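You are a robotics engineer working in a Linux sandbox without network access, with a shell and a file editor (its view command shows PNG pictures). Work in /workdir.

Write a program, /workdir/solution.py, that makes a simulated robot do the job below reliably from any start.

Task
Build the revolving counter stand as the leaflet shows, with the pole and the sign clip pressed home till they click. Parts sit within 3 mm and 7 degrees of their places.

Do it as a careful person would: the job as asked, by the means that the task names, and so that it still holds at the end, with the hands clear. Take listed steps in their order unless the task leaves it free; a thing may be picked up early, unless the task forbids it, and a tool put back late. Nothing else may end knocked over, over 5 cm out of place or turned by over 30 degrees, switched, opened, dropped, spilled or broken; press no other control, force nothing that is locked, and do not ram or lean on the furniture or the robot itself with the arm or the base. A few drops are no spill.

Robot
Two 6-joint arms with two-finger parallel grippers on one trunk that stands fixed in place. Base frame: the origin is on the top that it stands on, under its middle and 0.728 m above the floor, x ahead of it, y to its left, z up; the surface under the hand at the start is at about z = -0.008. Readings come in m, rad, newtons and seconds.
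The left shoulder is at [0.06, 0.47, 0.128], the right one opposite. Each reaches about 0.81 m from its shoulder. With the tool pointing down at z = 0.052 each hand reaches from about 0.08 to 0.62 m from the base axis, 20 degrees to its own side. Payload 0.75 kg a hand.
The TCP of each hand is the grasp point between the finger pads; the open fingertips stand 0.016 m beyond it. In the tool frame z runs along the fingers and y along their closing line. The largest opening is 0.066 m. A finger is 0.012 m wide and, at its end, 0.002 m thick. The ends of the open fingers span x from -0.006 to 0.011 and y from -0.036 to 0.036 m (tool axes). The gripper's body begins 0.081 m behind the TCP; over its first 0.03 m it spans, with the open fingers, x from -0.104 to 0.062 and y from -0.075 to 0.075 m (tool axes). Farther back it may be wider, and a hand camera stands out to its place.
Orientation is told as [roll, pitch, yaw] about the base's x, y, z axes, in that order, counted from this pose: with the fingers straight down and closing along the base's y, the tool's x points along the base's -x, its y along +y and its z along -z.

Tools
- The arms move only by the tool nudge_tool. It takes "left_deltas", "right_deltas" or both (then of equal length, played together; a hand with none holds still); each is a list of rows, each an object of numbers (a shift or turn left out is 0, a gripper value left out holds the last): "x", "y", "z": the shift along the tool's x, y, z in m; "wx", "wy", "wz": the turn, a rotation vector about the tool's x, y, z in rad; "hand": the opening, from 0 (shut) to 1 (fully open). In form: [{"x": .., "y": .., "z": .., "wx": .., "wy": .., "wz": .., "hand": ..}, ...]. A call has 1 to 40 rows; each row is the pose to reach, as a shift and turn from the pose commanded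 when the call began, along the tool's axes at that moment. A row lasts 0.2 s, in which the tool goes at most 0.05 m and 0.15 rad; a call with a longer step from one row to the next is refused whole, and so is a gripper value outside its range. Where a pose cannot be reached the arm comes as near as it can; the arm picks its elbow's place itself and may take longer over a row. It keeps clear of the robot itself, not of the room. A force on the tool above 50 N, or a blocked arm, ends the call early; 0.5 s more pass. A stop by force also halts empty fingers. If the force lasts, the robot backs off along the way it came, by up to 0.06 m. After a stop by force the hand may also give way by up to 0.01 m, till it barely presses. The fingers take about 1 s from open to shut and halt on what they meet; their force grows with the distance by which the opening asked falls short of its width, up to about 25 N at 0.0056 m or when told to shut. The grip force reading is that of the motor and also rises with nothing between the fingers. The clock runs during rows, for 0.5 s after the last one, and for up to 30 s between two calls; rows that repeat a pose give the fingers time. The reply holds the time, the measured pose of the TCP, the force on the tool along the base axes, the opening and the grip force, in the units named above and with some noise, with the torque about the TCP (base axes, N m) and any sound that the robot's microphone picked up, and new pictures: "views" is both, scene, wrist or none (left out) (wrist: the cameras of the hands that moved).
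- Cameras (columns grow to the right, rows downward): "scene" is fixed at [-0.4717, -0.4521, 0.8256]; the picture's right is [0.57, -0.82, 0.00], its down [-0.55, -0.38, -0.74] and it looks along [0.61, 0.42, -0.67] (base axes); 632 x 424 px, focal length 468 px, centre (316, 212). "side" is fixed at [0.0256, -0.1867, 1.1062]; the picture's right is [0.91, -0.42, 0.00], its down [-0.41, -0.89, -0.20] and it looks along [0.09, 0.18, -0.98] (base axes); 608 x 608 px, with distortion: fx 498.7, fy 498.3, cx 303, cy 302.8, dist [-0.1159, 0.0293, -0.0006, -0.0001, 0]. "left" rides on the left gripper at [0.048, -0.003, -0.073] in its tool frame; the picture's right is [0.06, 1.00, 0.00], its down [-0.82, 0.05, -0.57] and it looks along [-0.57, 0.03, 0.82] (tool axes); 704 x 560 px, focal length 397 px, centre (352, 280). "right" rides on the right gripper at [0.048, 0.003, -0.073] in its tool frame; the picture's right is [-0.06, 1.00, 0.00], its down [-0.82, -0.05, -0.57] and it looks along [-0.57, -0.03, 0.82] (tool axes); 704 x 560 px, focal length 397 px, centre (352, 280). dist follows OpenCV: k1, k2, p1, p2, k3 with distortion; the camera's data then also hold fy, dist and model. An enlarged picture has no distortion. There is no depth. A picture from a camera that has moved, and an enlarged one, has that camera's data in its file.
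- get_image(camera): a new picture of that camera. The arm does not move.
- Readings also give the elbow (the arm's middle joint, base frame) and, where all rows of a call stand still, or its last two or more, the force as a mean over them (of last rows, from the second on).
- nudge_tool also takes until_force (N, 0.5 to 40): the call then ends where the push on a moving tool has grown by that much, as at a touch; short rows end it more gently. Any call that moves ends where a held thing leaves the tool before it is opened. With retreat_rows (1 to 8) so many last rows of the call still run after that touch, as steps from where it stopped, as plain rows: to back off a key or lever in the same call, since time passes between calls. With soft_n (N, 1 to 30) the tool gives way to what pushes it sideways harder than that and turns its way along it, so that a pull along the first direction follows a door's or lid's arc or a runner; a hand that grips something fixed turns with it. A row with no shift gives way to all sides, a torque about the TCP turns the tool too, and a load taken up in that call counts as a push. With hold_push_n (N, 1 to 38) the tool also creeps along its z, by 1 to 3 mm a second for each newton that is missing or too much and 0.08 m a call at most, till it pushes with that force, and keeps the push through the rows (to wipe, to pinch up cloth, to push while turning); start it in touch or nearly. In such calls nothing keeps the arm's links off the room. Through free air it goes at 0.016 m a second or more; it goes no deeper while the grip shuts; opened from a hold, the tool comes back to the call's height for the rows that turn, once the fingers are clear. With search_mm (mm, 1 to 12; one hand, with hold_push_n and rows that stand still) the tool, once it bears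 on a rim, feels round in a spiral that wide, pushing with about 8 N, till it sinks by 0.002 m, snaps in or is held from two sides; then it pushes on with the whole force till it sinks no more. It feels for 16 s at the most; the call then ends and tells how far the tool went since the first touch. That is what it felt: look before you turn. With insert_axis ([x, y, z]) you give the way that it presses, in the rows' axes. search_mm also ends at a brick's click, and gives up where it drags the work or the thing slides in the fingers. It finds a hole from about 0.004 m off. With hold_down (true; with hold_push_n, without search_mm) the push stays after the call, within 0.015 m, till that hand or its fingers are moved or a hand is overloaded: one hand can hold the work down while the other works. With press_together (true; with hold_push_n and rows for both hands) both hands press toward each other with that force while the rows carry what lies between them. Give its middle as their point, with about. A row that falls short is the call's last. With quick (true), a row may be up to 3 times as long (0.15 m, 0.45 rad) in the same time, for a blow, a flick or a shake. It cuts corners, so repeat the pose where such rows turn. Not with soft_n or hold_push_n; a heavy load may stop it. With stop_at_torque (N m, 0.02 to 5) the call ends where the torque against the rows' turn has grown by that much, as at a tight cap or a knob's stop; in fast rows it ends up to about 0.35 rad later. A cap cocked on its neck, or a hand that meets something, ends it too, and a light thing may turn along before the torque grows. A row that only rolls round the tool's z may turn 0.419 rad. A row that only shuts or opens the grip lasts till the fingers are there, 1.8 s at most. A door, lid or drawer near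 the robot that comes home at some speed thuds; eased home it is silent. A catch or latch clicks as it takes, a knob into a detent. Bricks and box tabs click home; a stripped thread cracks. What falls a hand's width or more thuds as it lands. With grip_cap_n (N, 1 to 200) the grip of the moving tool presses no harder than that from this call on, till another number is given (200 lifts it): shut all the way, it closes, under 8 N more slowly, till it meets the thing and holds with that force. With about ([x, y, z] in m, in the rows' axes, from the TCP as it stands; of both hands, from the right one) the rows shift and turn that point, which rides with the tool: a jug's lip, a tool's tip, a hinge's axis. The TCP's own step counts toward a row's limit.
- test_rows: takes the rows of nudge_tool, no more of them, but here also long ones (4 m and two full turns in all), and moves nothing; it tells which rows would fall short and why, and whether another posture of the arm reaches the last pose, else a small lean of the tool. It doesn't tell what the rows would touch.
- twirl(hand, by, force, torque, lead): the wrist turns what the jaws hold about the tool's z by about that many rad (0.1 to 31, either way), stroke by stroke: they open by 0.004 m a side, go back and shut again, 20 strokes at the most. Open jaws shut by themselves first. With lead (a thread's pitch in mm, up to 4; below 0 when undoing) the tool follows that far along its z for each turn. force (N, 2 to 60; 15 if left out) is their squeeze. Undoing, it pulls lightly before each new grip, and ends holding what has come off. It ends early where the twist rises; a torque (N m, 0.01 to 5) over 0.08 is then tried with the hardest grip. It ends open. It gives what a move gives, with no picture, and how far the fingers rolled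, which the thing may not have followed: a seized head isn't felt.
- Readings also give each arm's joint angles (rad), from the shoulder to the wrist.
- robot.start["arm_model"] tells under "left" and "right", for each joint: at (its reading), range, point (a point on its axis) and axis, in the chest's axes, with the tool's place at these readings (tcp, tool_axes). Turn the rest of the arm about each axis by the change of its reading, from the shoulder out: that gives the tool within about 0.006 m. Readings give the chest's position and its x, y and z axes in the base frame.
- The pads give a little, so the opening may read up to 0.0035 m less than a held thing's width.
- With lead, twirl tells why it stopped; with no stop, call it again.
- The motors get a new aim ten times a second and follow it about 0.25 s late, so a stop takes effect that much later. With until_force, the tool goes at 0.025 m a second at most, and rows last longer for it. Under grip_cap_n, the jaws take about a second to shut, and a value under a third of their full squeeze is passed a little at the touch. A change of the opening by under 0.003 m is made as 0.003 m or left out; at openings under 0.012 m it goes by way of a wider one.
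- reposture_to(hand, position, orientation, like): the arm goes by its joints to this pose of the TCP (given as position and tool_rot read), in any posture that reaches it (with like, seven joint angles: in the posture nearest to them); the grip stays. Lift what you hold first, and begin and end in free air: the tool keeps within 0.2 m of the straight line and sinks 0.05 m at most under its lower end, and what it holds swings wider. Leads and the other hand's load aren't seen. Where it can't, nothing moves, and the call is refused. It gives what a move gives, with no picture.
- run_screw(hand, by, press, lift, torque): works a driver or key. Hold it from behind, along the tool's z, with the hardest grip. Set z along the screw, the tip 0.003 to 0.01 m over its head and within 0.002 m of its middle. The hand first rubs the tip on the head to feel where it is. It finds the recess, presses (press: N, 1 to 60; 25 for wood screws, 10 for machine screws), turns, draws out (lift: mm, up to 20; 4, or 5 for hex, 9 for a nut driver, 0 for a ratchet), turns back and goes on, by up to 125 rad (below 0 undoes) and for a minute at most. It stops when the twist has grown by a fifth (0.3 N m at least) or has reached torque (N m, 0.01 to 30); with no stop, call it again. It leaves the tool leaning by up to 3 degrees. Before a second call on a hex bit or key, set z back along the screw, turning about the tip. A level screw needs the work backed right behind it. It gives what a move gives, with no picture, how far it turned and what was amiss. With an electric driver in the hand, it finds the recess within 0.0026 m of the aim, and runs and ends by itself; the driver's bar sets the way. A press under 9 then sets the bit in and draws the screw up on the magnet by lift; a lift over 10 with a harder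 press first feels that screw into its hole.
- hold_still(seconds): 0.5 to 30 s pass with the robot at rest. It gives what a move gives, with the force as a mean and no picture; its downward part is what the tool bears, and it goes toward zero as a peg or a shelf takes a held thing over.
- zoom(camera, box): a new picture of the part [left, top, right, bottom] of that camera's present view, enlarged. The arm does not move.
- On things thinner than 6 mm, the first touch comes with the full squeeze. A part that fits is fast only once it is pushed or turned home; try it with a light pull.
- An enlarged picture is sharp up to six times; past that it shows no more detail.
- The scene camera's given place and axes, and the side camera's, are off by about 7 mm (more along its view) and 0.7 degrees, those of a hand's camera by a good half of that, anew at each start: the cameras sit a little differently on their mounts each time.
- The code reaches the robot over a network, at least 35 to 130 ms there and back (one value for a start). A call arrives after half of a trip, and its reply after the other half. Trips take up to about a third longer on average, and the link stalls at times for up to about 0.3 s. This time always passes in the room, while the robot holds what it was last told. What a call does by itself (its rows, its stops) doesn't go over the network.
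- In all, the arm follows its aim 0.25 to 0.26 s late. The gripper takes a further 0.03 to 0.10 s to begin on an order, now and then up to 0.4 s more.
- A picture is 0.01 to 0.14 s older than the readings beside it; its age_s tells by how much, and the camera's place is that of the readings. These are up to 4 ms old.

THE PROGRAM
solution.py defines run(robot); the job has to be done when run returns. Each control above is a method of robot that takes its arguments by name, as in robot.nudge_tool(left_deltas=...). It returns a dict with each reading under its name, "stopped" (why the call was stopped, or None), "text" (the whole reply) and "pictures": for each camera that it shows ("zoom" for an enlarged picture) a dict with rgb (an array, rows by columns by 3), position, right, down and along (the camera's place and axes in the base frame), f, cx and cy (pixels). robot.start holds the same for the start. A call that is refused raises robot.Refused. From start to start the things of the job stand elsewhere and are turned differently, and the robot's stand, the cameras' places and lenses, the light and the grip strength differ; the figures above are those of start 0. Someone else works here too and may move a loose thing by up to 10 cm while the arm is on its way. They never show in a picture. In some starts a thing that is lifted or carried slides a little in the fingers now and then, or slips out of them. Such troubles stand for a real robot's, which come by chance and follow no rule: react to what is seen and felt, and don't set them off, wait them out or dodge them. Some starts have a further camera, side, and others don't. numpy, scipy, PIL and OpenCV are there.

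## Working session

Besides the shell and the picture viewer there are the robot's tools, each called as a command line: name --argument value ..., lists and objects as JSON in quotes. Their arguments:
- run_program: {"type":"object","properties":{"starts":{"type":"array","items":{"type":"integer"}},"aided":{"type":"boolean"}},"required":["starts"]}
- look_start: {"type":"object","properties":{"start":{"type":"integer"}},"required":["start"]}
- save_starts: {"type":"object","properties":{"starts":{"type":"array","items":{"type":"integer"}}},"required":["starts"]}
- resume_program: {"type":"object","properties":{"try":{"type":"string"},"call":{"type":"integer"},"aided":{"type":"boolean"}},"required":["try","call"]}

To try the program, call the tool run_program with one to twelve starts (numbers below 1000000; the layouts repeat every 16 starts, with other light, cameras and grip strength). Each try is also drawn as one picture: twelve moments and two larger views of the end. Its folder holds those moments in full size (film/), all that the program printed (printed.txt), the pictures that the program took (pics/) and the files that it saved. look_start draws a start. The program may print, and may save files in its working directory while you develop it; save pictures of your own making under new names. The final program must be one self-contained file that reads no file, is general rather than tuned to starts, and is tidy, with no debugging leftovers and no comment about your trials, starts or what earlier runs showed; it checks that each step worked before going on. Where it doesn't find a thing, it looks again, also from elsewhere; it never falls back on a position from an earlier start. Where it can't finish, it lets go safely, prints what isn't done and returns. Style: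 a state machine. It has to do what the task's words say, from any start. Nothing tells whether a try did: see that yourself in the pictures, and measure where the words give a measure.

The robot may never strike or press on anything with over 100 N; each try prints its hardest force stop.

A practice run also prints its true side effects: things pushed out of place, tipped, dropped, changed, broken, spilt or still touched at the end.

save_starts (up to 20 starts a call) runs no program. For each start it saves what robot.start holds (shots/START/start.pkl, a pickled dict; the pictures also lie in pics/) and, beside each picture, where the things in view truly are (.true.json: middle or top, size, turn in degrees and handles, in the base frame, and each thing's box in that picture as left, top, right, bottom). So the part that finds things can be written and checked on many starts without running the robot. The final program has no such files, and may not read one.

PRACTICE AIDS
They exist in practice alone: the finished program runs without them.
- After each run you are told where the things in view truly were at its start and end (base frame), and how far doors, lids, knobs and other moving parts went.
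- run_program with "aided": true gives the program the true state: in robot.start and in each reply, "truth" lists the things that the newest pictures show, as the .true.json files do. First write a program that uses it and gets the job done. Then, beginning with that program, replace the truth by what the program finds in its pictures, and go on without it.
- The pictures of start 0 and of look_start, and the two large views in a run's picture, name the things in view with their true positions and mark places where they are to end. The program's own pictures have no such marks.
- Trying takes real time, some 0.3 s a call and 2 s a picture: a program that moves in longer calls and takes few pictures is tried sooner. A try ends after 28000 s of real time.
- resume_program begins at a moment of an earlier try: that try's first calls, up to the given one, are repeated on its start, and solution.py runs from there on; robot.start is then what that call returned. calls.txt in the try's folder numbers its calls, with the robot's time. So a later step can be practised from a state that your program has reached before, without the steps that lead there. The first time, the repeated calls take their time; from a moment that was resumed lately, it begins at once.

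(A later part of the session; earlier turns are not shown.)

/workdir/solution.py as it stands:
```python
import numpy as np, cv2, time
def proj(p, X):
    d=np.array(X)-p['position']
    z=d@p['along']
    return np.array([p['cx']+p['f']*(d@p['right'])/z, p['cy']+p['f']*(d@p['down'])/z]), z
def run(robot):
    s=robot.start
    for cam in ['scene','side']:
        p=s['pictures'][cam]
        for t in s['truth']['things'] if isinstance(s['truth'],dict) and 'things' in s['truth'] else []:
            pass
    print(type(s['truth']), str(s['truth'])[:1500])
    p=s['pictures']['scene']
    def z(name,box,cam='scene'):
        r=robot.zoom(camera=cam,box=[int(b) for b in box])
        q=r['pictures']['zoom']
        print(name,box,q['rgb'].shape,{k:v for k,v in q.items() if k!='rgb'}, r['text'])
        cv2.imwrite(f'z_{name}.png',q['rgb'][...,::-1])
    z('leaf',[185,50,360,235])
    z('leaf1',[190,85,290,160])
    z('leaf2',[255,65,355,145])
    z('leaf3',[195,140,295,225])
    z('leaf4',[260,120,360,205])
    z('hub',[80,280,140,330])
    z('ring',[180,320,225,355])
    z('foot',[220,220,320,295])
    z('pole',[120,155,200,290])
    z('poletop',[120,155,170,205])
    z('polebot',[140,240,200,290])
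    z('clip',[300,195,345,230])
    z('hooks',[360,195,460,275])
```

run_program --starts '[9]' --aided true

```text
start 9: the program ran to its end; ended at 1 s after 13 calls; force stops 0; side effects: none; picture: runs/003_start9/film.png
truly, at the start (base frame, m): cast stand foot middle [0.199, 0.068, 0.026], turned -80.0 degrees; bearing ring middle [0.052, 0.27, 0.005], turned -63.0 degrees; hook hub middle [0.213, 0.401, 0.013], turned -69.0 degrees; display hook middle [0.11, -0.123, 0.026], turned 3.0 degrees; display hook middle [0.113, -0.174, 0.026], turned 3.0 degrees; display hook middle [0.116, -0.225, 0.026], turned 3.0 degrees; display hook middle [0.119, -0.277, 0.026], turned 3.0 degrees; sign card middle [0.27, -0.231, 0.04], turned -87.0 degrees; stand pole middle [0.252, 0.279, 0.138], turned -87.0 degrees; sign clip middle [0.263, -0.095, 0.019], turned -83.0 degrees; leaflet middle [0.479, -0.074, 0.134], turned -74.0 degrees
truly, at the end (base frame, m): cast stand foot middle [0.199, 0.068, 0.026], turned -80.0 degrees; bearing ring middle [0.052, 0.27, 0.005], turned -63.0 degrees; hook hub middle [0.213, 0.401, 0.013], turned -69.0 degrees; display hook middle [0.11, -0.123, 0.026], turned 3.0 degrees; display hook middle [0.113, -0.174, 0.026], turned 3.0 degrees; display hook middle [0.116, -0.225, 0.026], turned 3.0 degrees; display hook middle [0.119, -0.277, 0.026], turned 3.0 degrees; sign card middle [0.27, -0.231, 0.04], turned -87.0 degrees; stand pole middle [0.252, 0.279, 0.138], turned -87.0 degrees; sign clip middle [0.263, -0.095, 0.019], turned -83.0 degrees; leaflet middle [0.479, -0.074, 0.134], turned -74.0 degrees
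897, -0.8719,  0.    ]), 'down': array([-0.5034,  0.2827, -0.8165]), 'along': array([ 0.7119, -0.3998, -0.5773]), 'f': 4156.3, 'cx': 2062.9, 'cy': -576.6, 'age_s': 0.045} 8.48 times; it has an f, cx and cy of its own
ring [180, 320, 225, 355] (424, 632, 3) {'position': array([-0.5571,  0.3703,  0.7146]), 'right': array([-0.4897, -0.8719,  0.    ]), 'down': array([-0.5034,  0.2827, -0.8165]), 'along': array([ 0.7119, -0.3998, -0.5773]), 'f': 5937.6, 'cx': 1691.0, 'cy': -1308.3, 'age_s': 0.021} 12.12 times; it has an f, cx and cy of its own
foot [220, 220, 320, 295] (424, 632, 3) {'position': array([-0.5571,  0.3703,  0.7146]), 'right': array([-0.4897, -0.8719,  0.    ]), 'down': array([-0.5034,  0.2827, -0.8165]), 'along': array([ 0.7119, -0.3998, -0.5773]), 'f': 2770.9, 'cx': 576.1, 'cy': -45.2, 'age_s': 0.044} 5.65 times; it has an f, cx and cy of its own
pole [120, 155, 200, 290] (424, 632, 3) {'position': array([-0.5571,  0.3703,  0.7146]), 'right': array([-0.4897, -0.8719,  0.    ]), 'down': array([-0.5034,  0.2827, -0.8165]), 'along': array([ 0.7119, -0.3998, -0.5773]), 'f': 1539.4, 'cx': 806.0, 'cy': 179.0, 'age_s': 0.034} 3.14 times; it has an f, cx and cy of its own
poletop [120, 155, 170, 205] (424, 632, 3) {'position': array([-0.5571,  0.3703,  0.7146]), 'right': array([-0.4897, -0.8719,  0.    ]), 'down': array([-0.5034,  0.2827, -0.8165]), 'along': array([ 0.7119, -0.3998, -0.5773]), 'f': 4156.3, 'cx': 1766.1, 'cy': 483.4, 'age_s': 0.034} 8.48 times; it has an f, cx and cy of its own
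polebot [140, 240, 200, 290] (424, 632, 3) {'position': array([-0.5571,  0.3703,  0.7146]), 'right': array([-0.4897, -0.8719,  0.    ]), 'down': array([-0.5034,  0.2827, -0.8165]), 'along': array([ 0.7119, -0.3998, -0.5773]), 'f': 4156.3, 'cx': 1554.1, 'cy': -237.4, 'age_s': 0.024} 8.48 times; it has an f, cx and cy of its own
clip [300, 195, 345, 230] (424, 632, 3) {'position': array([-0.5571,  0.3703,  0.7146]), 'right': array([-0.4897, -0.8719,  0.    ]), 'down': array([-0.5034,  0.2827, -0.8165]), 'along': array([ 0.7119, -0.3998, -0.5773]), 'f': 5937.6, 'cx': 237.3, 'cy': 205.9, 'age_s': 0.024} 12.12 times; it has an f, cx and cy of its own
hooks [360, 195, 460, 275] (424, 632, 3) {'position': array([-0.5571,  0.3703,  0.7146]), 'right': array([-0.4897, -0.8719,  0.    ]), 'down': array([-0.5034,  0.2827, -0.8165]), 'along': array([ 0.7119, -0.3998, -0.5773]), 'f': 2597.7, 'cx': -182.2, 'cy': 90.1, 'age_s': 0.024} 5.30 times; it has an f, cx and cy of its own
```

```bash
cd /workdir; ls -R runs/003_start9; cat runs/003_start9/calls.txt; head -c 2500 runs/003_start9/printed.txt
cat > dev/mont.py <<'E'
import sys, cv2, numpy as np
# usage: mont.py out cols scale files...
out,cols,sc=sys.argv[1],int(sys.argv[2]),float(sys.argv[3])
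ims=[]
for f in sys.argv[4:]:
    im=cv2.imread(f)
    if im is None: continue
    if sc!=1: im=cv2.resize(im,None,fx=sc,fy=sc,interpolation=cv2.INTER_AREA if sc<1 else cv2.INTER_CUBIC)
    cv2.putText(im,'/'.join(f.split('/')[-3:]).replace('/pics','')[-40:],(3,14),0,0.45,(0,255,255),1)
    ims.append(im)
H=max(i.shape[0] for i in ims);W=max(i.shape[1] for i in ims)
rows=(len(ims)+cols-1)//cols
S=np.zeros((rows*H,cols*W,3),np.uint8)
for k,i in enumerate(ims): S[k//cols*H:k//cols*H+i.shape[0],k%cols*W:k%cols*W+i.shape[1]]=i
cv2.imwrite(out,S)
E
cd runs/003_start9; python3 ../../dev/mont.py ../../dev/m.png 2 1 $(find . -name 'z_leaf[1-4].png'|sort); python3 ../../dev/mont.py ../../dev/m2.png 3 1 $(find . -name 'z_*.png' | grep -v 'leaf[1-4]'|sort)
```

```text
runs/003_start9:
calls.txt
film
film.png
pics
printed.txt
solution.py
z_clip.png
z_foot.png
z_hooks.png
z_hub.png
z_leaf.png
z_leaf1.png
z_leaf2.png
z_leaf3.png
z_leaf4.png
z_pole.png
z_polebot.png
z_poletop.png
z_ring.png

runs/003_start9/film:
00_0s.png
01_0s.png
02_0s.png
03_0s.png
04_0s.png
05_0s.png
06_1s.png
07_1s.png
08_1s.png
09_1s.png
10_1s.png
11_1s.png

runs/003_start9/pics:
000_left.json
000_left.png
000_right.json
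000_right.png
000_scene.json
000_scene.png
000_side.json
000_side.png
001_zoom.json
001_zoom.png
002_zoom.json
002_zoom.png
003_zoom.json
003_zoom.png
004_zoom.json
004_zoom.png
005_zoom.json
005_zoom.png
006_zoom.json
006_zoom.png
007_zoom.json
007_zoom.png
008_zoom.json
008_zoom.png
009_zoom.json
009_zoom.png
010_zoom.json
010_zoom.png
011_zoom.json
011_zoom.png
012_zoom.json
012_zoom.png
013_zoom.json
013_zoom.png
1 0.1 s zoom
2 0.2 s zoom
3 0.3 s zoom
4 0.4 s zoom
5 0.5 s zoom
6 0.6 s zoom
7 0.7 s zoom
8 0.8 s zoom
9 0.9 s zoom
10 1.0 s zoom
11 1.1 s zoom
12 1.2 s zoom
13 1.3 s zoom
<class 'list'> [{'name': 'cast stand foot', 'centre': [0.199, 0.068, 0.026], 'size': [0.182, 0.182, 0.053], 'yaw': -80.0, 'tilt': 0, 'foot_top_z': [-0.001, 0.052]}, {'name': 'bearing ring', 'centre': [0.052, 0.27, 0.005], 'size': [0.034, 0.034, 0.013], 'yaw': -63.0, 'tilt': 0, 'foot_top_z': [-0.001, 0.012]}, {'name': 'hook hub', 'centre': [0.213, 0.401, 0.013], 'size': [0.061, 0.061, 0.028], 'yaw': -69.0, 'tilt': 0, 'foot_top_z': [-0.001, 0.027]}, {'name': 'display hook', 'centre': [0.11, -0.123, 0.026], 'size': [0.104, 0.019, 0.041], 'yaw': 3.0, 'tilt': 3, 'foot_top_z': [0.003, 0.05]}, {'name': 'display hook', 'centre': [0.113, -0.174, 0.026], 'size': [0.104, 0.019, 0.041], 'yaw': 3.0, 'tilt': 3, 'foot_top_z': [0.003, 0.05]}, {'name': 'display hook', 'centre': [0.116, -0.225, 0.026], 'size': [0.104, 0.019, 0.041], 'yaw': 3.0, 'tilt': 3, 'foot_top_z': [0.003, 0.05]}, {'name': 'display hook', 'centre': [0.119, -0.277, 0.026], 'size': [0.104, 0.019, 0.041], 'yaw': 3.0, 'tilt': 3, 'foot_top_z': [0.003, 0.05]}, {'name': 'sign card', 'centre': [0.27, -0.231, 0.04], 'size': [0.118, 0.003, 0.071], 'yaw': -87.0, 'tilt': 3, 'foot_top_z': [0.004, 0.075]}, {'name': 'stand pole', 'centre': [0.252, 0.279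, 0.138], 'size': [0.021, 0.021, 0.267], 'yaw': -87.0, 'tilt': 0, 'foot_top_z': [0.004, 0.272]}, {'name': 'sign clip', 'centre': [0.263, -0.095, 0.019], 'size': [0.047, 0.027, 0.04], 'yaw': -83.0, 'tilt': 0, 'foot_top_z': [-0.001, 0.039]}, {'name': 'leaflet', 'centre': [0.479, -0.074, 0.134], 'size': [0.
leaf [185, 50, 360, 235] (424, 632, 3) {'position': array([-0.5571,  0.3703,  0.7146]), 'right': array([-0.4897, -0.8719,  0.    ]), 'down': array([-0.5034,  0.2827, -0.8165]), 'along': array([ 0.7119, -0.3998, -0.5773]), 'f': 1123.3, 'cx': 415.7, 'cy': 371.3, 'age_s': 0.022} 2.29 times; it has an f, cx and cy of its own
leaf1 [190, 85, 290, 160] (424, 632, 3) {'position': array([-0.5571,  0.3703,  0.7146]), 'right': array([-0.4897, -0.8719,  0.    ]), 'down': array([-0.5034,  0.2827, -0.8165]), 'along': array([ 0.7119, -0.3998, -0.5773]), 'f': 2770.9, 'cx': 745.7, 'cy': 718.0, 'age_s': 0.022} 5.65 times; it has an f, cx and cy of its own
leaf2 [255, 65, 355, 145] (424, 632, 3) {'position': array([-0.5571,  0.3703,  0.7146]), 'right': array([-0.4897, -0.8719,  0.    ]), 'down': array([-0.5034,  0.2827, -0.8165]), 'along': array([ 0.7119, -0.3998, -0.5773]), 'f': 2597.7, 'cx': 374.3, 'cy': 779.1, 'age_s': 0.032} 5.30 times; it has an f, cx and cy of its own
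leaf3 [195, 1
```

View /workdir/dev/m.png

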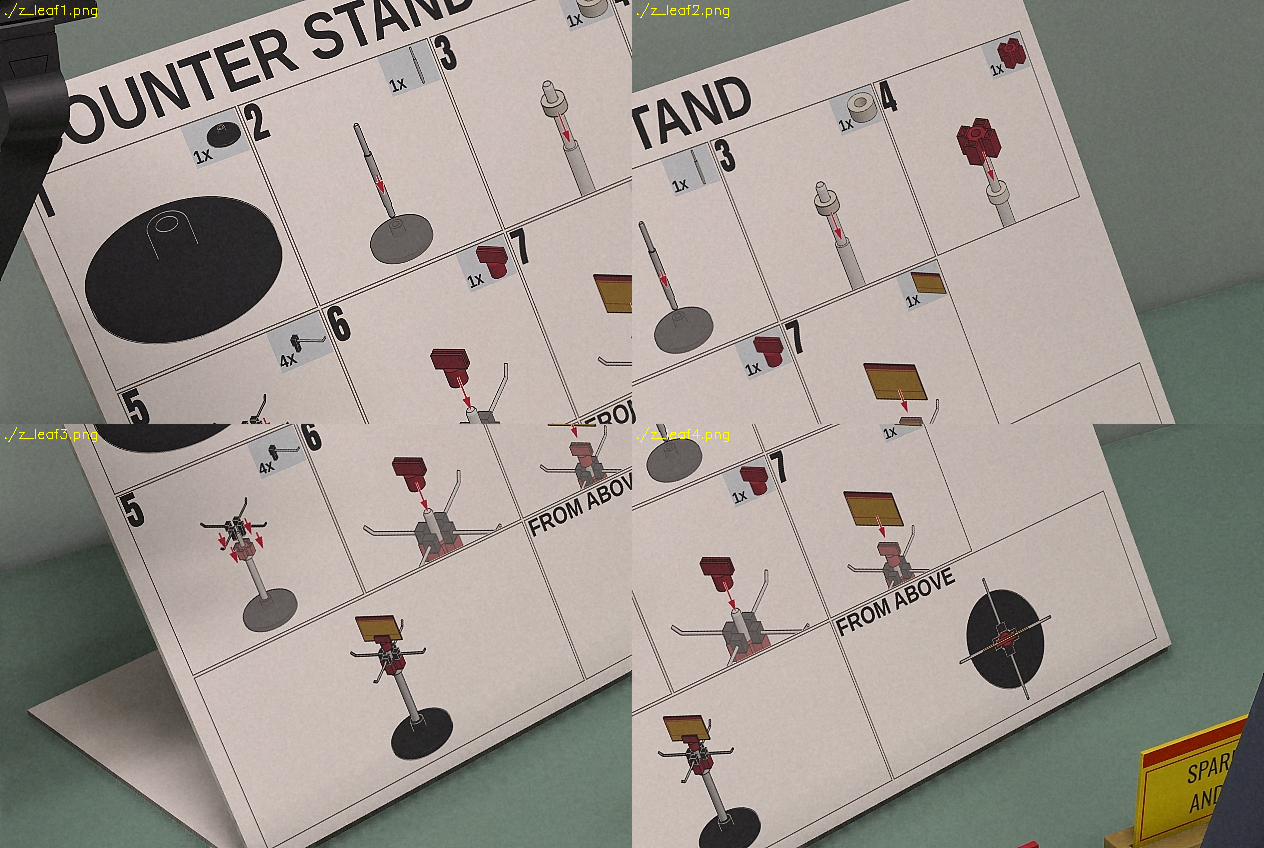

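View /workdir/dev/m2.png

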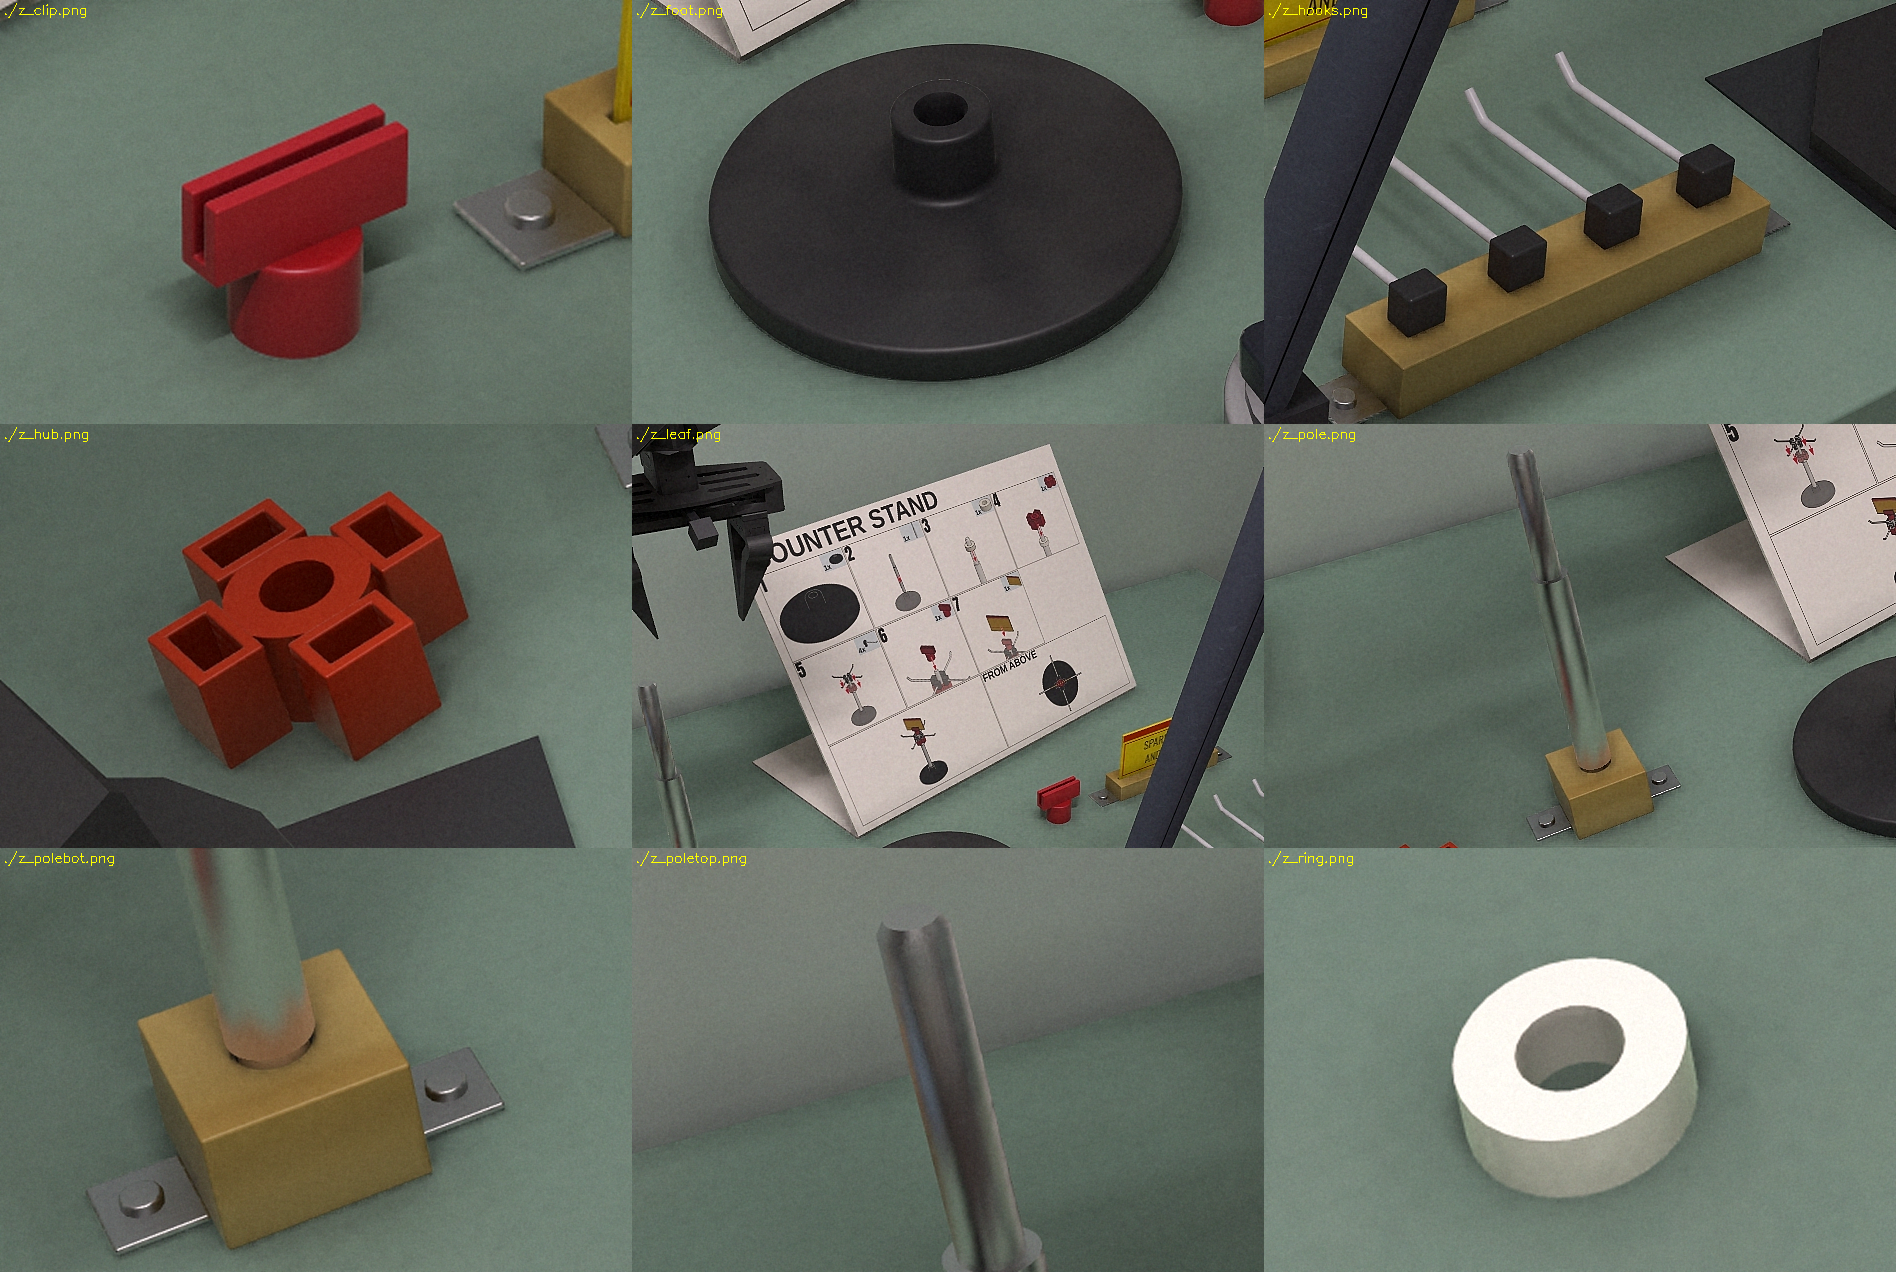

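```bash
cd /workdir; cat > dev/base0.py <<'E'
import numpy as np, cv2, time, pickle, os, sys
from scipy.spatial.transform import Rotation as Rot
np.set_printoptions(precision=4, suppress=True, linewidth=200)
R0=np.diag([-1.,1,-1])
def rv(v): return Rot.from_rotvec(v).as_matrix()
def lg(R): return Rot.from_matrix(R).as_rotvec()
def T(R,p):
    M=np.eye(4);M[:3,:3]=R;M[:3,3]=p;return M
def rpy2R(a): return Rot.from_euler('xyz',a).as_matrix()@R0
def R2rpy(R): return Rot.from_matrix(R@R0).as_euler('xyz')
def toolR(az,tilt,roll=0):
    return rv([0,0,np.radians(az)])@rv([0,-np.radians(tilt),0])@R0@rv([0,0,np.radians(roll)])
class Dev:
    def __init__(s,robot):
        s.r=robot; s.last=robot.start; s.log=[]; s.pics=[]
        s.cmd={h:s.read(h) for h in('left','right')}
        for h in s.cmd:
            s.cmd[h][2,3]+=0.002
            if np.linalg.norm(s.last[h+'_tool_rot'])<0.05: s.cmd[h][:3,:3]=R0
    def read(s,h): return T(rpy2R(s.last[h+'_tool_rot']),s.last[h+'_position'])
    def note(s,r,tag=''):
        if 'left_position' in r or 'right_position' in r: s.last={**s.last,**r}
        s.log.append((tag,{k:v for k,v in r.items() if k not in('pictures',)},{h:s.cmd[h].copy() for h in s.cmd}))
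    def move(s,h,G,hand=None,step=0.025,rest=1,tag='',**kw):
        C=s.cmd[h]; D=np.linalg.inv(C)@G; w=lg(D[:3,:3]); p=D[:3,3]
        n=max(1,int(np.ceil(max(np.linalg.norm(p)/step,np.linalg.norm(w)/0.12))))
        n=min(n,40-rest)
        rows=[]
        for i in list(range(1,n+1))+[n]*rest:
            a=i/n; row=dict(zip(['x','y','z','wx','wy','wz'],[float(v) for v in np.r_[p*a,w*a]]))
            if hand is not None: row['hand']=hand
            rows.append(row)
        r=s.r.nudge_tool(**{h+'_deltas':rows},**kw); s.cmd[h]=G.copy(); s.note(r,tag)
        M=s.read(h)
        print(h,tag,'goal',G[:3,3],'err mm',((M[:3,3]-G[:3,3])*1e3).round(1),'deg',np.degrees(lg(M[:3,:3]@G[:3,:3].T)).round(2),'F',s.last[h+'_contact_force'],'w',s.last[h+'_width'],'q',s.last[h+'_joint angles'],r['stopped'] or '')
        return r
    def pic(s,cam,name,box=None):
        r=s.r.get_image(camera=cam) if box is None else s.r.zoom(camera=cam,box=[int(b) for b in box])
        p=r['pictures'][cam if box is None else 'zoom']; p=dict(p); p['name']=name; p['cam']=cam
        p['state']={k:v for k,v in s.last.items() if k not in('pictures','text','arm_model')}
        p['truth']=r.get('truth')
        s.pics.append(p); cv2.imwrite(f'p_{name}.png',p['rgb'][...,::-1]); return p
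    def save(s):
        pickle.dump((s.log,s.pics,{k:v for k,v in s.r.start.items() if k!='pictures'}),open('data.pkl','wb'))
def truth(r,name,i=0):
    return [t for t in r['truth'] if t['name']==name][i]
CAM={'left':T(np.array([[0.06,1,0],[-0.82,0.05,-0.57],[-0.57,0.03,0.82]]).T,[0.048,-0.003,-0.073]),'right':T(np.array([[-0.06,1,0],[-0.82,-0.05,-0.57],[-0.57,-0.03,0.82]]).T,[0.048,0.003,-0.073])}
def lookpose(h,X,az,tilt,dist,up=0.25):
    R=toolR(az,tilt); d=CAM[h][:3,:3]@np.array([0,-up,1]); d/=np.linalg.norm(d)
    return T(R,np.array(X)-R@(CAM[h][:3,3]+d*dist))
def proj(p, X):
    d=np.array(X)-p['position']; z=d@p['along']
    return np.array([p['cx']+p['f']*(d@p['right'])/z, p['cy']+p['f']*(d@p['down'])/z])
E
cat > dev/e1.py <<'E'
def run(robot):
    print(os.getcwd(), sys.version)
    d=Dev(robot); s=robot.start
    t0=time.time()
    foot=np.array(truth(s,'cast stand foot')['centre']); pole=np.array(truth(s,'stand pole')['centre'])
    ring=np.array(truth(s,'bearing ring')['centre']); hub=np.array(truth(s,'hook hub')['centre'])
    clip=np.array(truth(s,'sign clip')['centre']); card=np.array(truth(s,'sign card')['centre']); hook=np.array(truth(s,'display hook',1)['centre'])
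    h='left'
    r=d.move(h,T(toolR(0,0),[0.3,0.4,0.33])); print(r['text']); print([k for k in r]); print(time.time()-t0)
    d.move(h,T(toolR(-60,0),[0.15,0.3,0.33])); d.pic(h,'l0');print(time.time()-t0)
    d.move(h,T(toolR(-90,0),[0.08,0.2,0.25])); d.pic(h,'l1')
    d.move(h,T(toolR(-90,-20),[0.08,0.2,0.2])); d.pic(h,'l2')
    d.move(h,T(toolR(-90,0),[ring[0],ring[1],0.1])); d.pic(h,'l3')
    d.move(h,T(toolR(-90,0),[ring[0],ring[1],0.04])); d.pic(h,'l4')
    d.move(h,T(toolR(-90,0),[0.1,0.2,0.15]))
    d.move(h,lookpose(h,foot,-70,0,0.22)); d.pic(h,'l5')
    d.move(h,lookpose(h,foot,-70,-25,0.22)); d.pic(h,'l6')
    d.move(h,lookpose(h,foot,-70,20,0.25)); d.pic(h,'l7')
    h='right'
    d.move(h,T(toolR(60,0),[0.2,-0.25,0.28])); d.pic(h,'r0')
    d.move(h,T(toolR(90,0),[0.15,-0.2,0.22])); d.pic(h,'r1')
    d.move(h,T(toolR(90,-20),[0.15,-0.2,0.2])); d.pic(h,'r2')
    d.move(h,lookpose(h,clip,60,0,0.16)); d.pic(h,'r3')
    d.move(h,lookpose(h,foot,70,0,0.25)); d.pic(h,'r4')
    d.move(h,lookpose(h,hook,90,0,0.2)); d.pic(h,'r5')
    d.move(h,lookpose(h,hook,0,0,0.2)); d.pic(h,'r6')
    d.pic(h,'r7',[252,150,452,300])
    print(time.time()-t0)
    d.save()
E
cat dev/base0.py dev/e1.py > solution.py
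```

```text
(no output)
```

run_program --starts '[0]' --aided true

```text
start 0: the program ran to its end; ended at 38 s after 33 calls; force stops 1, the hardest at 55 N; side effects: none; picture: runs/004_start0/film.png
truly, at the start (base frame, m): cast stand foot middle [0.186, 0.063, 0.016], turned -113.0 degrees; bearing ring middle [0.041, 0.188, -0.002], turned -108.0 degrees; hook hub middle [0.092, 0.336, 0.005], turned -42.0 degrees; display hook middle [0.087, -0.149, 0.016], turned -1.0 degrees; display hook middle [0.086, -0.194, 0.016], turned -1.0 degrees; display hook middle [0.085, -0.24, 0.016], turned -1.0 degrees; display hook middle [0.084, -0.285, 0.016], turned -1.0 degrees; sign card middle [0.244, -0.26, 0.028], turned -91.0 degrees; stand pole middle [0.266, 0.249, 0.115], turned -91.0 degrees; sign clip middle [0.164, -0.162, 0.01], turned -83.0 degrees; leaflet middle [0.423, -0.351, 0.134], turned -101.0 degrees; carton of carded spares middle [0.552, 0.533, 0.042], turned -95.0 degrees
truly, at the end (base frame, m): cast stand foot middle [0.186, 0.063, 0.016], turned -113.0 degrees; bearing ring middle [0.041, 0.188, -0.002], turned -108.0 degrees; hook hub middle [0.092, 0.336, 0.005], turned -42.0 degrees; display hook middle [0.087, -0.149, 0.016], turned -1.0 degrees; display hook middle [0.086, -0.194, 0.016], turned -1.0 degrees; display hook middle [0.085, -0.24, 0.016], turned -1.0 degrees; display hook middle [0.084, -0.285, 0.016], turned -1.0 degrees; sign card middle [0.244, -0.26, 0.028], turned -91.0 degrees; stand pole middle [0.266, 0.249, 0.115], turned -91.0 degrees; sign clip middle [0.164, -0.162, 0.01], turned -83.0 degrees; leaflet middle [0.423, -0.351, 0.134], turned -101.0 degrees
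-0.007, 1.632, -0.061] 
left  goal [0.08 0.2  0.2 ] err mm [ 0.1  2.  -1.7] deg [-0.   -0.27  0.18] F [-0.3, 12.0, -5.6] w 0.0661 q [1.513, -0.063, 0.0, 1.785, -0.023, 1.768, -0.054] 
left  goal [0.041 0.188 0.1  ] err mm [ 1.3  0.7 -6.4] deg [ 1.49 -0.4  -0.02] F [1.2, -13.9, 0.1] w 0.0661 q [1.637, -0.124, 0.0, 2.18, -0.007, 1.114, 0.068] 
left  goal [0.041 0.188 0.04 ] err mm [ 0.9 -0.9  2.9] deg [-0.17 -0.29 -0.13] F [0.4, -1.0, 7.1] w 0.0661 q [1.639, -0.037, 0.0, 2.283, -0.007, 0.894, 0.07] 
left  goal [0.1  0.2  0.15] err mm [-0.9  1.9 -9.2] deg [ 1.83 -0.12 -0.13] F [-0.7, -1.8, -9.0] w 0.0661 q [1.431, -0.222, 0.0, 2.11, -0.007, 1.286, -0.141] 
left  goal [0.175  0.0909 0.1487] err mm [-1.3  2.8 -1.3] deg [ 0.41 -0.28 -0.19] F [-4.7, 14.4, -5.3] w 0.0661 q [1.281, 0.145, 0.0, 1.658, -0.007, 1.344, 0.058] 
left  goal [0.1952 0.0356 0.1489] err mm [-1.   0.4 -2.1] deg [ 0.39 -0.13 -0.02] F [-9.6, 24.5, -6.2] w 0.0661 q [1.265, 0.705, 0.0, 0.834, 0.016, 2.044, 0.047] 
left  goal [0.153  0.1501 0.1531] err mm [ 0.6 -0.1 -8.5] deg [1.73 0.46 0.27] F [4.2, -13.5, 1.9] w 0.0661 q [1.304, -0.234, 0.0, 2.143, -0.037, 0.918, 0.103] 
right  goal [ 0.2  -0.25  0.28] err mm [2.7 0.8 1.9] deg [-0.59  0.34 -0.18] F [7.4, 9.6, 6.4] w 0.0661 q [0.997, -0.297, 0.0, 1.702, 0.0, 1.749, -0.047] 
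right  goal [ 0.15 -0.2   0.22] err mm [ 0.2 -2.9  7.8] deg [-0.   -0.23 -0.39] F [1.1, 0.9, 7.5] w 0.0661 q [1.246, -0.255, 0.0, 1.845, -0.002, 1.55, -0.318] 
right  goal [ 0.15 -0.2   0.2 ] err mm [-0.8 -3.8  3.6] deg [-0.28  0.11  0.09] F [-2.2, -12.8, -6.3] w 0.0661 q [1.311, -0.033, 0.0, 1.733, -0.091, 1.785, -0.267] 
right  goal [ 0.1599 -0.1697  0.0866] err mm [ 0.  -2.1  5.3] deg [-0.45 -0.21  0.56] F [2.1, 5.5, 4.7] w 0.0661 q [1.251, -0.033, 0.0, 2.082, -0.005, 1.1, 0.195] 
right  goal [0.1709 0.0252 0.1767] err mm [ 11.  -38.1 -15.7] deg [-2.73 -0.29 -5.46] F [6.5, 22.2, 5.1] w 0.0661 q [1.316, 0.443, 0.0, 1.171, -0.014, 1.573, 0.19] stopped in row 10 (right hand): the force on the tool passed its limit at 55 N (the readings are from after the stop) (hand on the other arm); the commanded pose is now the measured one
right  goal [ 0.0856 -0.2169  0.13  ] err mm [-10.1 -31.2  -0.6] deg [-1.35 -0.51 -5.71] F [2.3, 12.1, 4.1] w 0.0661 q [1.51, -0.379, 0.0, 2.288, -0.01, 1.257, 0.042] 
right  goal [ 0.0631 -0.1936  0.13  ] err mm [ -8.9 -32.9  -0.4] deg [-1.   -0.53 -5.22] F [0.5, -8.8, -1.7] w 0.0661 q [1.6, -0.309, 0.0, 2.229, -0.007, 1.241, 1.693] 
24.426332235336304
```

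```bash
cd /workdir; head -c 2500 runs/004_start0/printed.txt; cd runs/004_start0; python3 ../../dev/mont.py ../../dev/m.png 4 0.7 p_*.png
```

```text
/workdir/runs/004_start0 3.13.15 (main, Aug  5 2026, 12:25:43) [GCC 15.3.0]
left  goal [0.3  0.4  0.33] err mm [ 3.9 -1.5 -7.3] deg [0.51 1.43 0.17] F [4.9, -2.6, -4.4] w 0.0661 q [0.286, -0.284, 0.0, 1.552, -0.002, 1.901, 0.288] 
time: 2.0
left_position: [0.3039, 0.3985, 0.3227]
left_tool_rot: [0.009, 0.025, 0.003]
left_contact_force: [4.9, -2.6, -4.4]
left_wrist_torque: [-0.05, -0.37, 0.07]
left_width: 0.0661
left_gripper_force: 0.0
left_joint angles: [0.286, -0.284, 0.0, 1.552, -0.002, 1.901, 0.288]
left_elbow: [0.034, 0.478, 0.433]
right_position: [0.3484, -0.0662, 0.2369]
right_tool_rot: [-0.014, 0.009, 0.003]
right_contact_force: [4.3, 6.1, 4.9]
right_wrist_torque: [-0.28, 0.23, 0.01]
right_width: 0.0661
right_gripper_force: 0.1
right_joint angles: [0.951, 0.574, 0.0, 0.695, 0.0, 1.888, 0.946]
right_elbow: [0.1839, -0.2971, 0.3469]
left joints allow a turn about the tool's z of: [3.316, -2.618]
chest position: [0.0, -0.0001, 0.1279]
chest axes: [[1.0, 0.0, 0.0], [0.0, 1.0, 0.0], [0.0, 0.0, 1.0]]
['stopped', 'text', 'time', 'left_position', 'left_tool_rot', 'left_contact_force', 'left_wrist_torque', 'left_width', 'left_gripper_force', 'left_joint angles', 'left_elbow', 'right_position', 'right_tool_rot', 'right_contact_force', 'right_wrist_torque', 'right_width', 'right_gripper_force', 'right_joint angles', 'right_elbow', "left joints allow a turn about the tool's z of", 'chest position', 'chest axes', 'truth', 'pictures']
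0.7828323841094971
left  goal [0.15 0.3  0.33] err mm [ 0.8 -2.2 -1.3] deg [0.68 0.2  0.3 ] F [3.0, -2.8, 1.9] w 0.0661 q [1.089, -0.473, 0.0, 1.682, -0.003, 1.946, 0.045] 
2.321776866912842
left  goal [0.08 0.2  0.25] err mm [0.3 1.7 2.7] deg [-0.4  -0.4   0.62] F [1.6, -0.4, 6.6] w 0.0661 q [1.501, -0.3, 0.0, 1.803, -0.007, 1.632, -0.061] 
left  goal [0.08 0.2  0.2 ] err mm [ 0.1  2.  -1.7] deg [-0.   -0.27  0.18] F [-0.3, 12.0, -5.6] w 0.0661 q [1.513, -0.063, 0.0, 1.785, -0.023, 1.768, -0.054] 
left  goal [0.041 0.188 0.1  ] err mm [ 1.3  0.7 -6.4] deg [ 1.49 -0.4  -0.02] F [1.2, -13.9, 0.1] w 0.0661 q [1.637, -0.124, 0.0, 2.18, -0.007, 1.114, 0.068] 
left  goal [0.041 0.188 0.04 ] err mm [ 0.9 -0.9  2.9] deg [-0.17 -0.29 -0.13] F [0.4, -1.0, 7.1] w 0.0661 q [1.639, -0.037, 0.0, 2.283, -0.007, 0.894, 0.07] 
left  goal [0.1  0.2  0.15] err mm [-0.9  1.9 -9.2] deg [ 1.83 -0.12 -0.13] F [-0.7, -1.8, -9.0] w 0.0661 q [1.431, -0.222, 0.0, 2.11, -0.007, 1.286, -0.141] 
left  goal [0.175  0.0909 0.1487] err mm [-1.3  2.8 -1.3] deg [ 0.
```

View /workdir/dev/m.png

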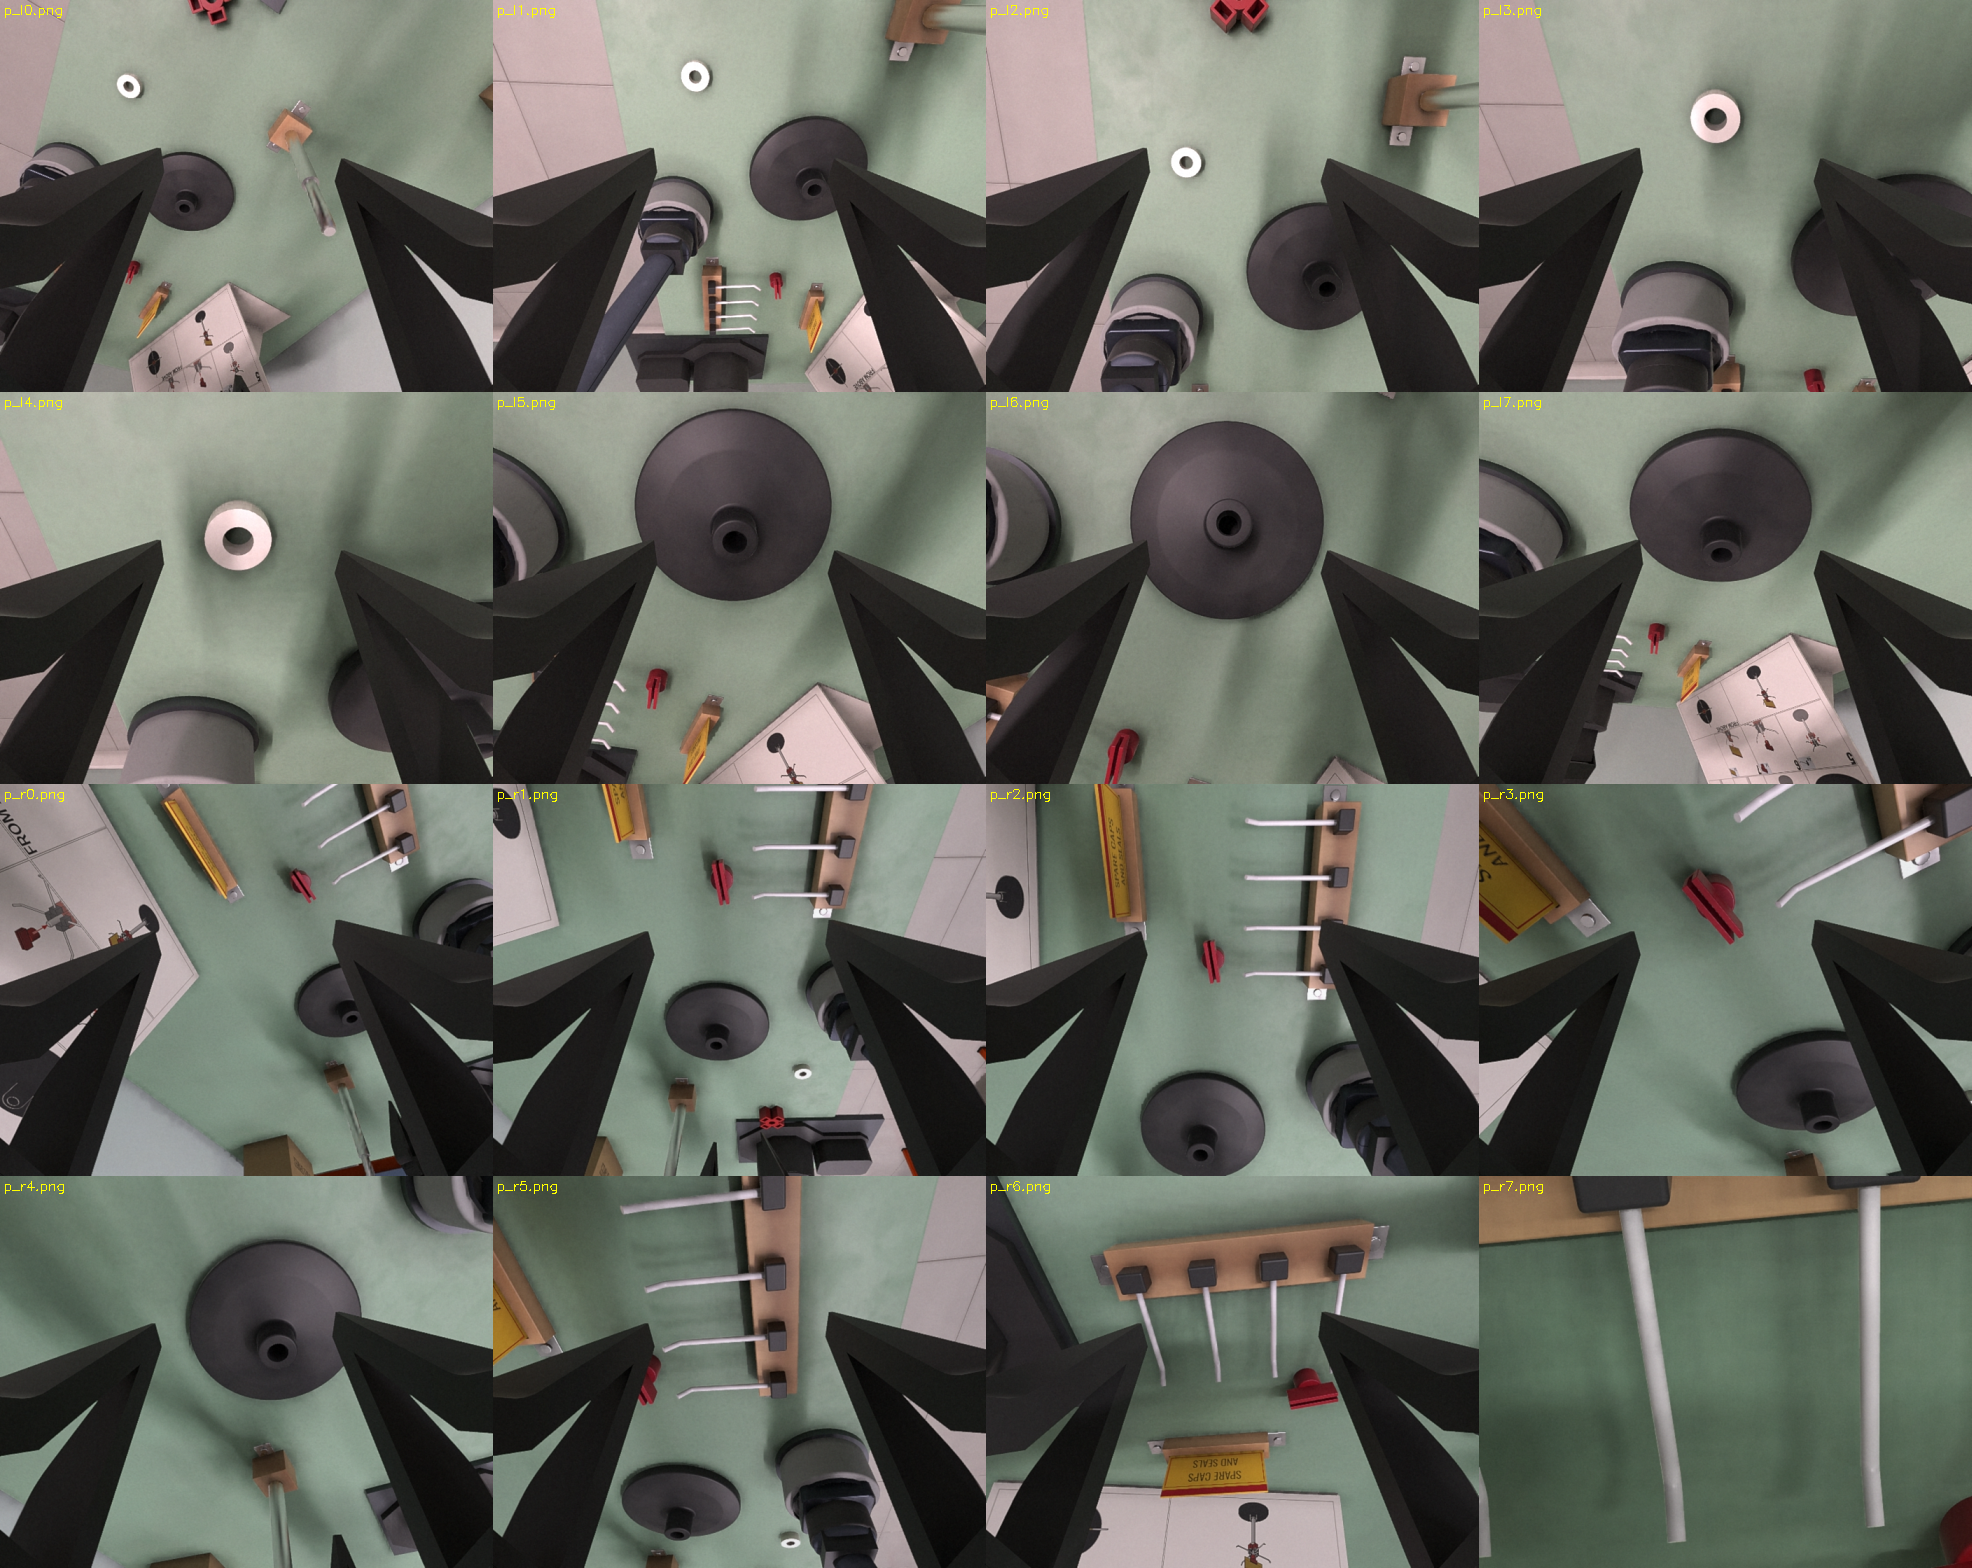

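```bash
cd /workdir; cat >> dev/base0.py <<'E'
def goto(d,h,G,hand=None,n=2,tag='',step=0.025):
    d.move(h,G,hand=hand,tag=tag,step=step)
    for i in range(n):
        M=d.read(h); C=d.cmd[h].copy()
        C[:3,3]+=0.8*(G[:3,3]-M[:3,3]); C[:3,:3]=rv(0.8*lg(G[:3,:3]@M[:3,:3].T))@C[:3,:3]
        d.move(h,C,tag=tag+'+')
    M=d.read(h); print('   left over',((M[:3,3]-G[:3,3])*1e3).round(1))
def zoomat(d,cam,name,X,rad):
    p=d.r.get_image(camera=cam)['pictures'][cam] if cam in('left','right') else d.r.start['pictures'][cam]
    u=proj(p,X); z=(np.array(X)-p['position'])@p['along']; r=p['f']*rad/z
    H,W=p['rgb'].shape[:2]
    return d.pic(cam,name,[max(0,u[0]-r),max(0,u[1]-r),min(W,u[0]+r),min(H,u[1]+r)])
def shift(d,h,v,**kw):
    C=d.cmd[h].copy(); C[:3,3]+=v; return d.move(h,C,**kw)
def grip(d,h,v,**kw):
    r=d.r.nudge_tool(**{h+'_deltas':[{'hand':v}]},**kw); d.note(r,'grip'); print('grip',d.last[h+'_width'],d.last[h+'_gripper_force'],r['stopped'],r['time']); return r
E
cat > dev/e2.py <<'E'
def run(robot):
    d=Dev(robot); s=robot.start
    foot=np.array(truth(s,'cast stand foot')['centre']); pole=np.array(truth(s,'stand pole')['centre'])
    ring=np.array(truth(s,'bearing ring')['centre']); hub=np.array(truth(s,'hook hub')['centre'])
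    clip=np.array(truth(s,'sign clip')['centre']); card=np.array(truth(s,'sign card')['centre']); hook=np.array(truth(s,'display hook',0)['centre'])
    L,R='left','right'
    top=pole.copy(); top[2]=truth(s,'stand pole')['foot_top_z'][1]
    d.move(R,T(toolR(60,0),[0.2,-0.25,0.28]))
    d.move(L,T(toolR(-45,0),top+[0,0,0.06]))
    goto(d,L,T(toolR(-45,0),top+[0,0,0.03])); d.pic(L,'pole_a')
    goto(d,L,T(toolR(-45,0),top+[0,0,-0.03])); d.pic(L,'pole_b')
    grip(d,L,0); d.pic(L,'pole_c')
    shift(d,L,[0,0,0.06],step=0.01)
    d.move(L,T(toolR(-60,0),[0.2,0.12,0.30]))
    d.pic(L,'pole_d')
    d.move(R,T(toolR(90,0),[0.2,-0.1,0.2]))
    d.move(R,T(toolR(90,45),[0.2,-0.03,0.10])); d.pic(R,'pole_e')
    P=d.read(L)[:3,3]
    zoomat(d,R,'pole_f',P+[0,0,-0.19],0.04)
    zoomat(d,'scene','pole_g',P+[0,0,-0.19],0.05)
    zoomat(d,'scene','pole_h',P+[0,0,0],0.09)
    d.move(R,T(toolR(90,45),[0.2,-0.03,0.28])); d.pic(R,'pole_i')
    zoomat(d,R,'pole_j',P+[0,0,0.0],0.07)
    d.move(R,T(toolR(90,0),[0.15,-0.2,0.2]))
    d.move(L,T(toolR(-45,0),top+[0,0,0.05]))
    head=hook+[-0.037,0,0.008]
    d.move(R,T(toolR(0,0),head+[0,0,0.08]),hand=0.55)
    goto(d,R,T(toolR(0,0),head+[0,0,0.04])); d.pic(R,'hook_a')
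    goto(d,R,T(toolR(0,0),head+[0,0,0.01])); d.pic(R,'hook_b')
    grip(d,R,0); d.pic(R,'hook_c')
    shift(d,R,[0,0,0.06],step=0.01); d.pic(R,'hook_d')
    zoomat(d,R,'hook_e',head,0.03)
    d.move(R,T(toolR(0,0),[0.2,-0.1,0.2]))
    P=d.read(R)[:3,3]
    zoomat(d,'scene','hook_f',P+[0.03,0,-0.01],0.06)
    zoomat(d,R,'hook_g',P+[0.0,0,-0.02],0.03)
    d.save()
E
cat dev/base0.py dev/e2.py > solution.py
```

```text
(no output)
```

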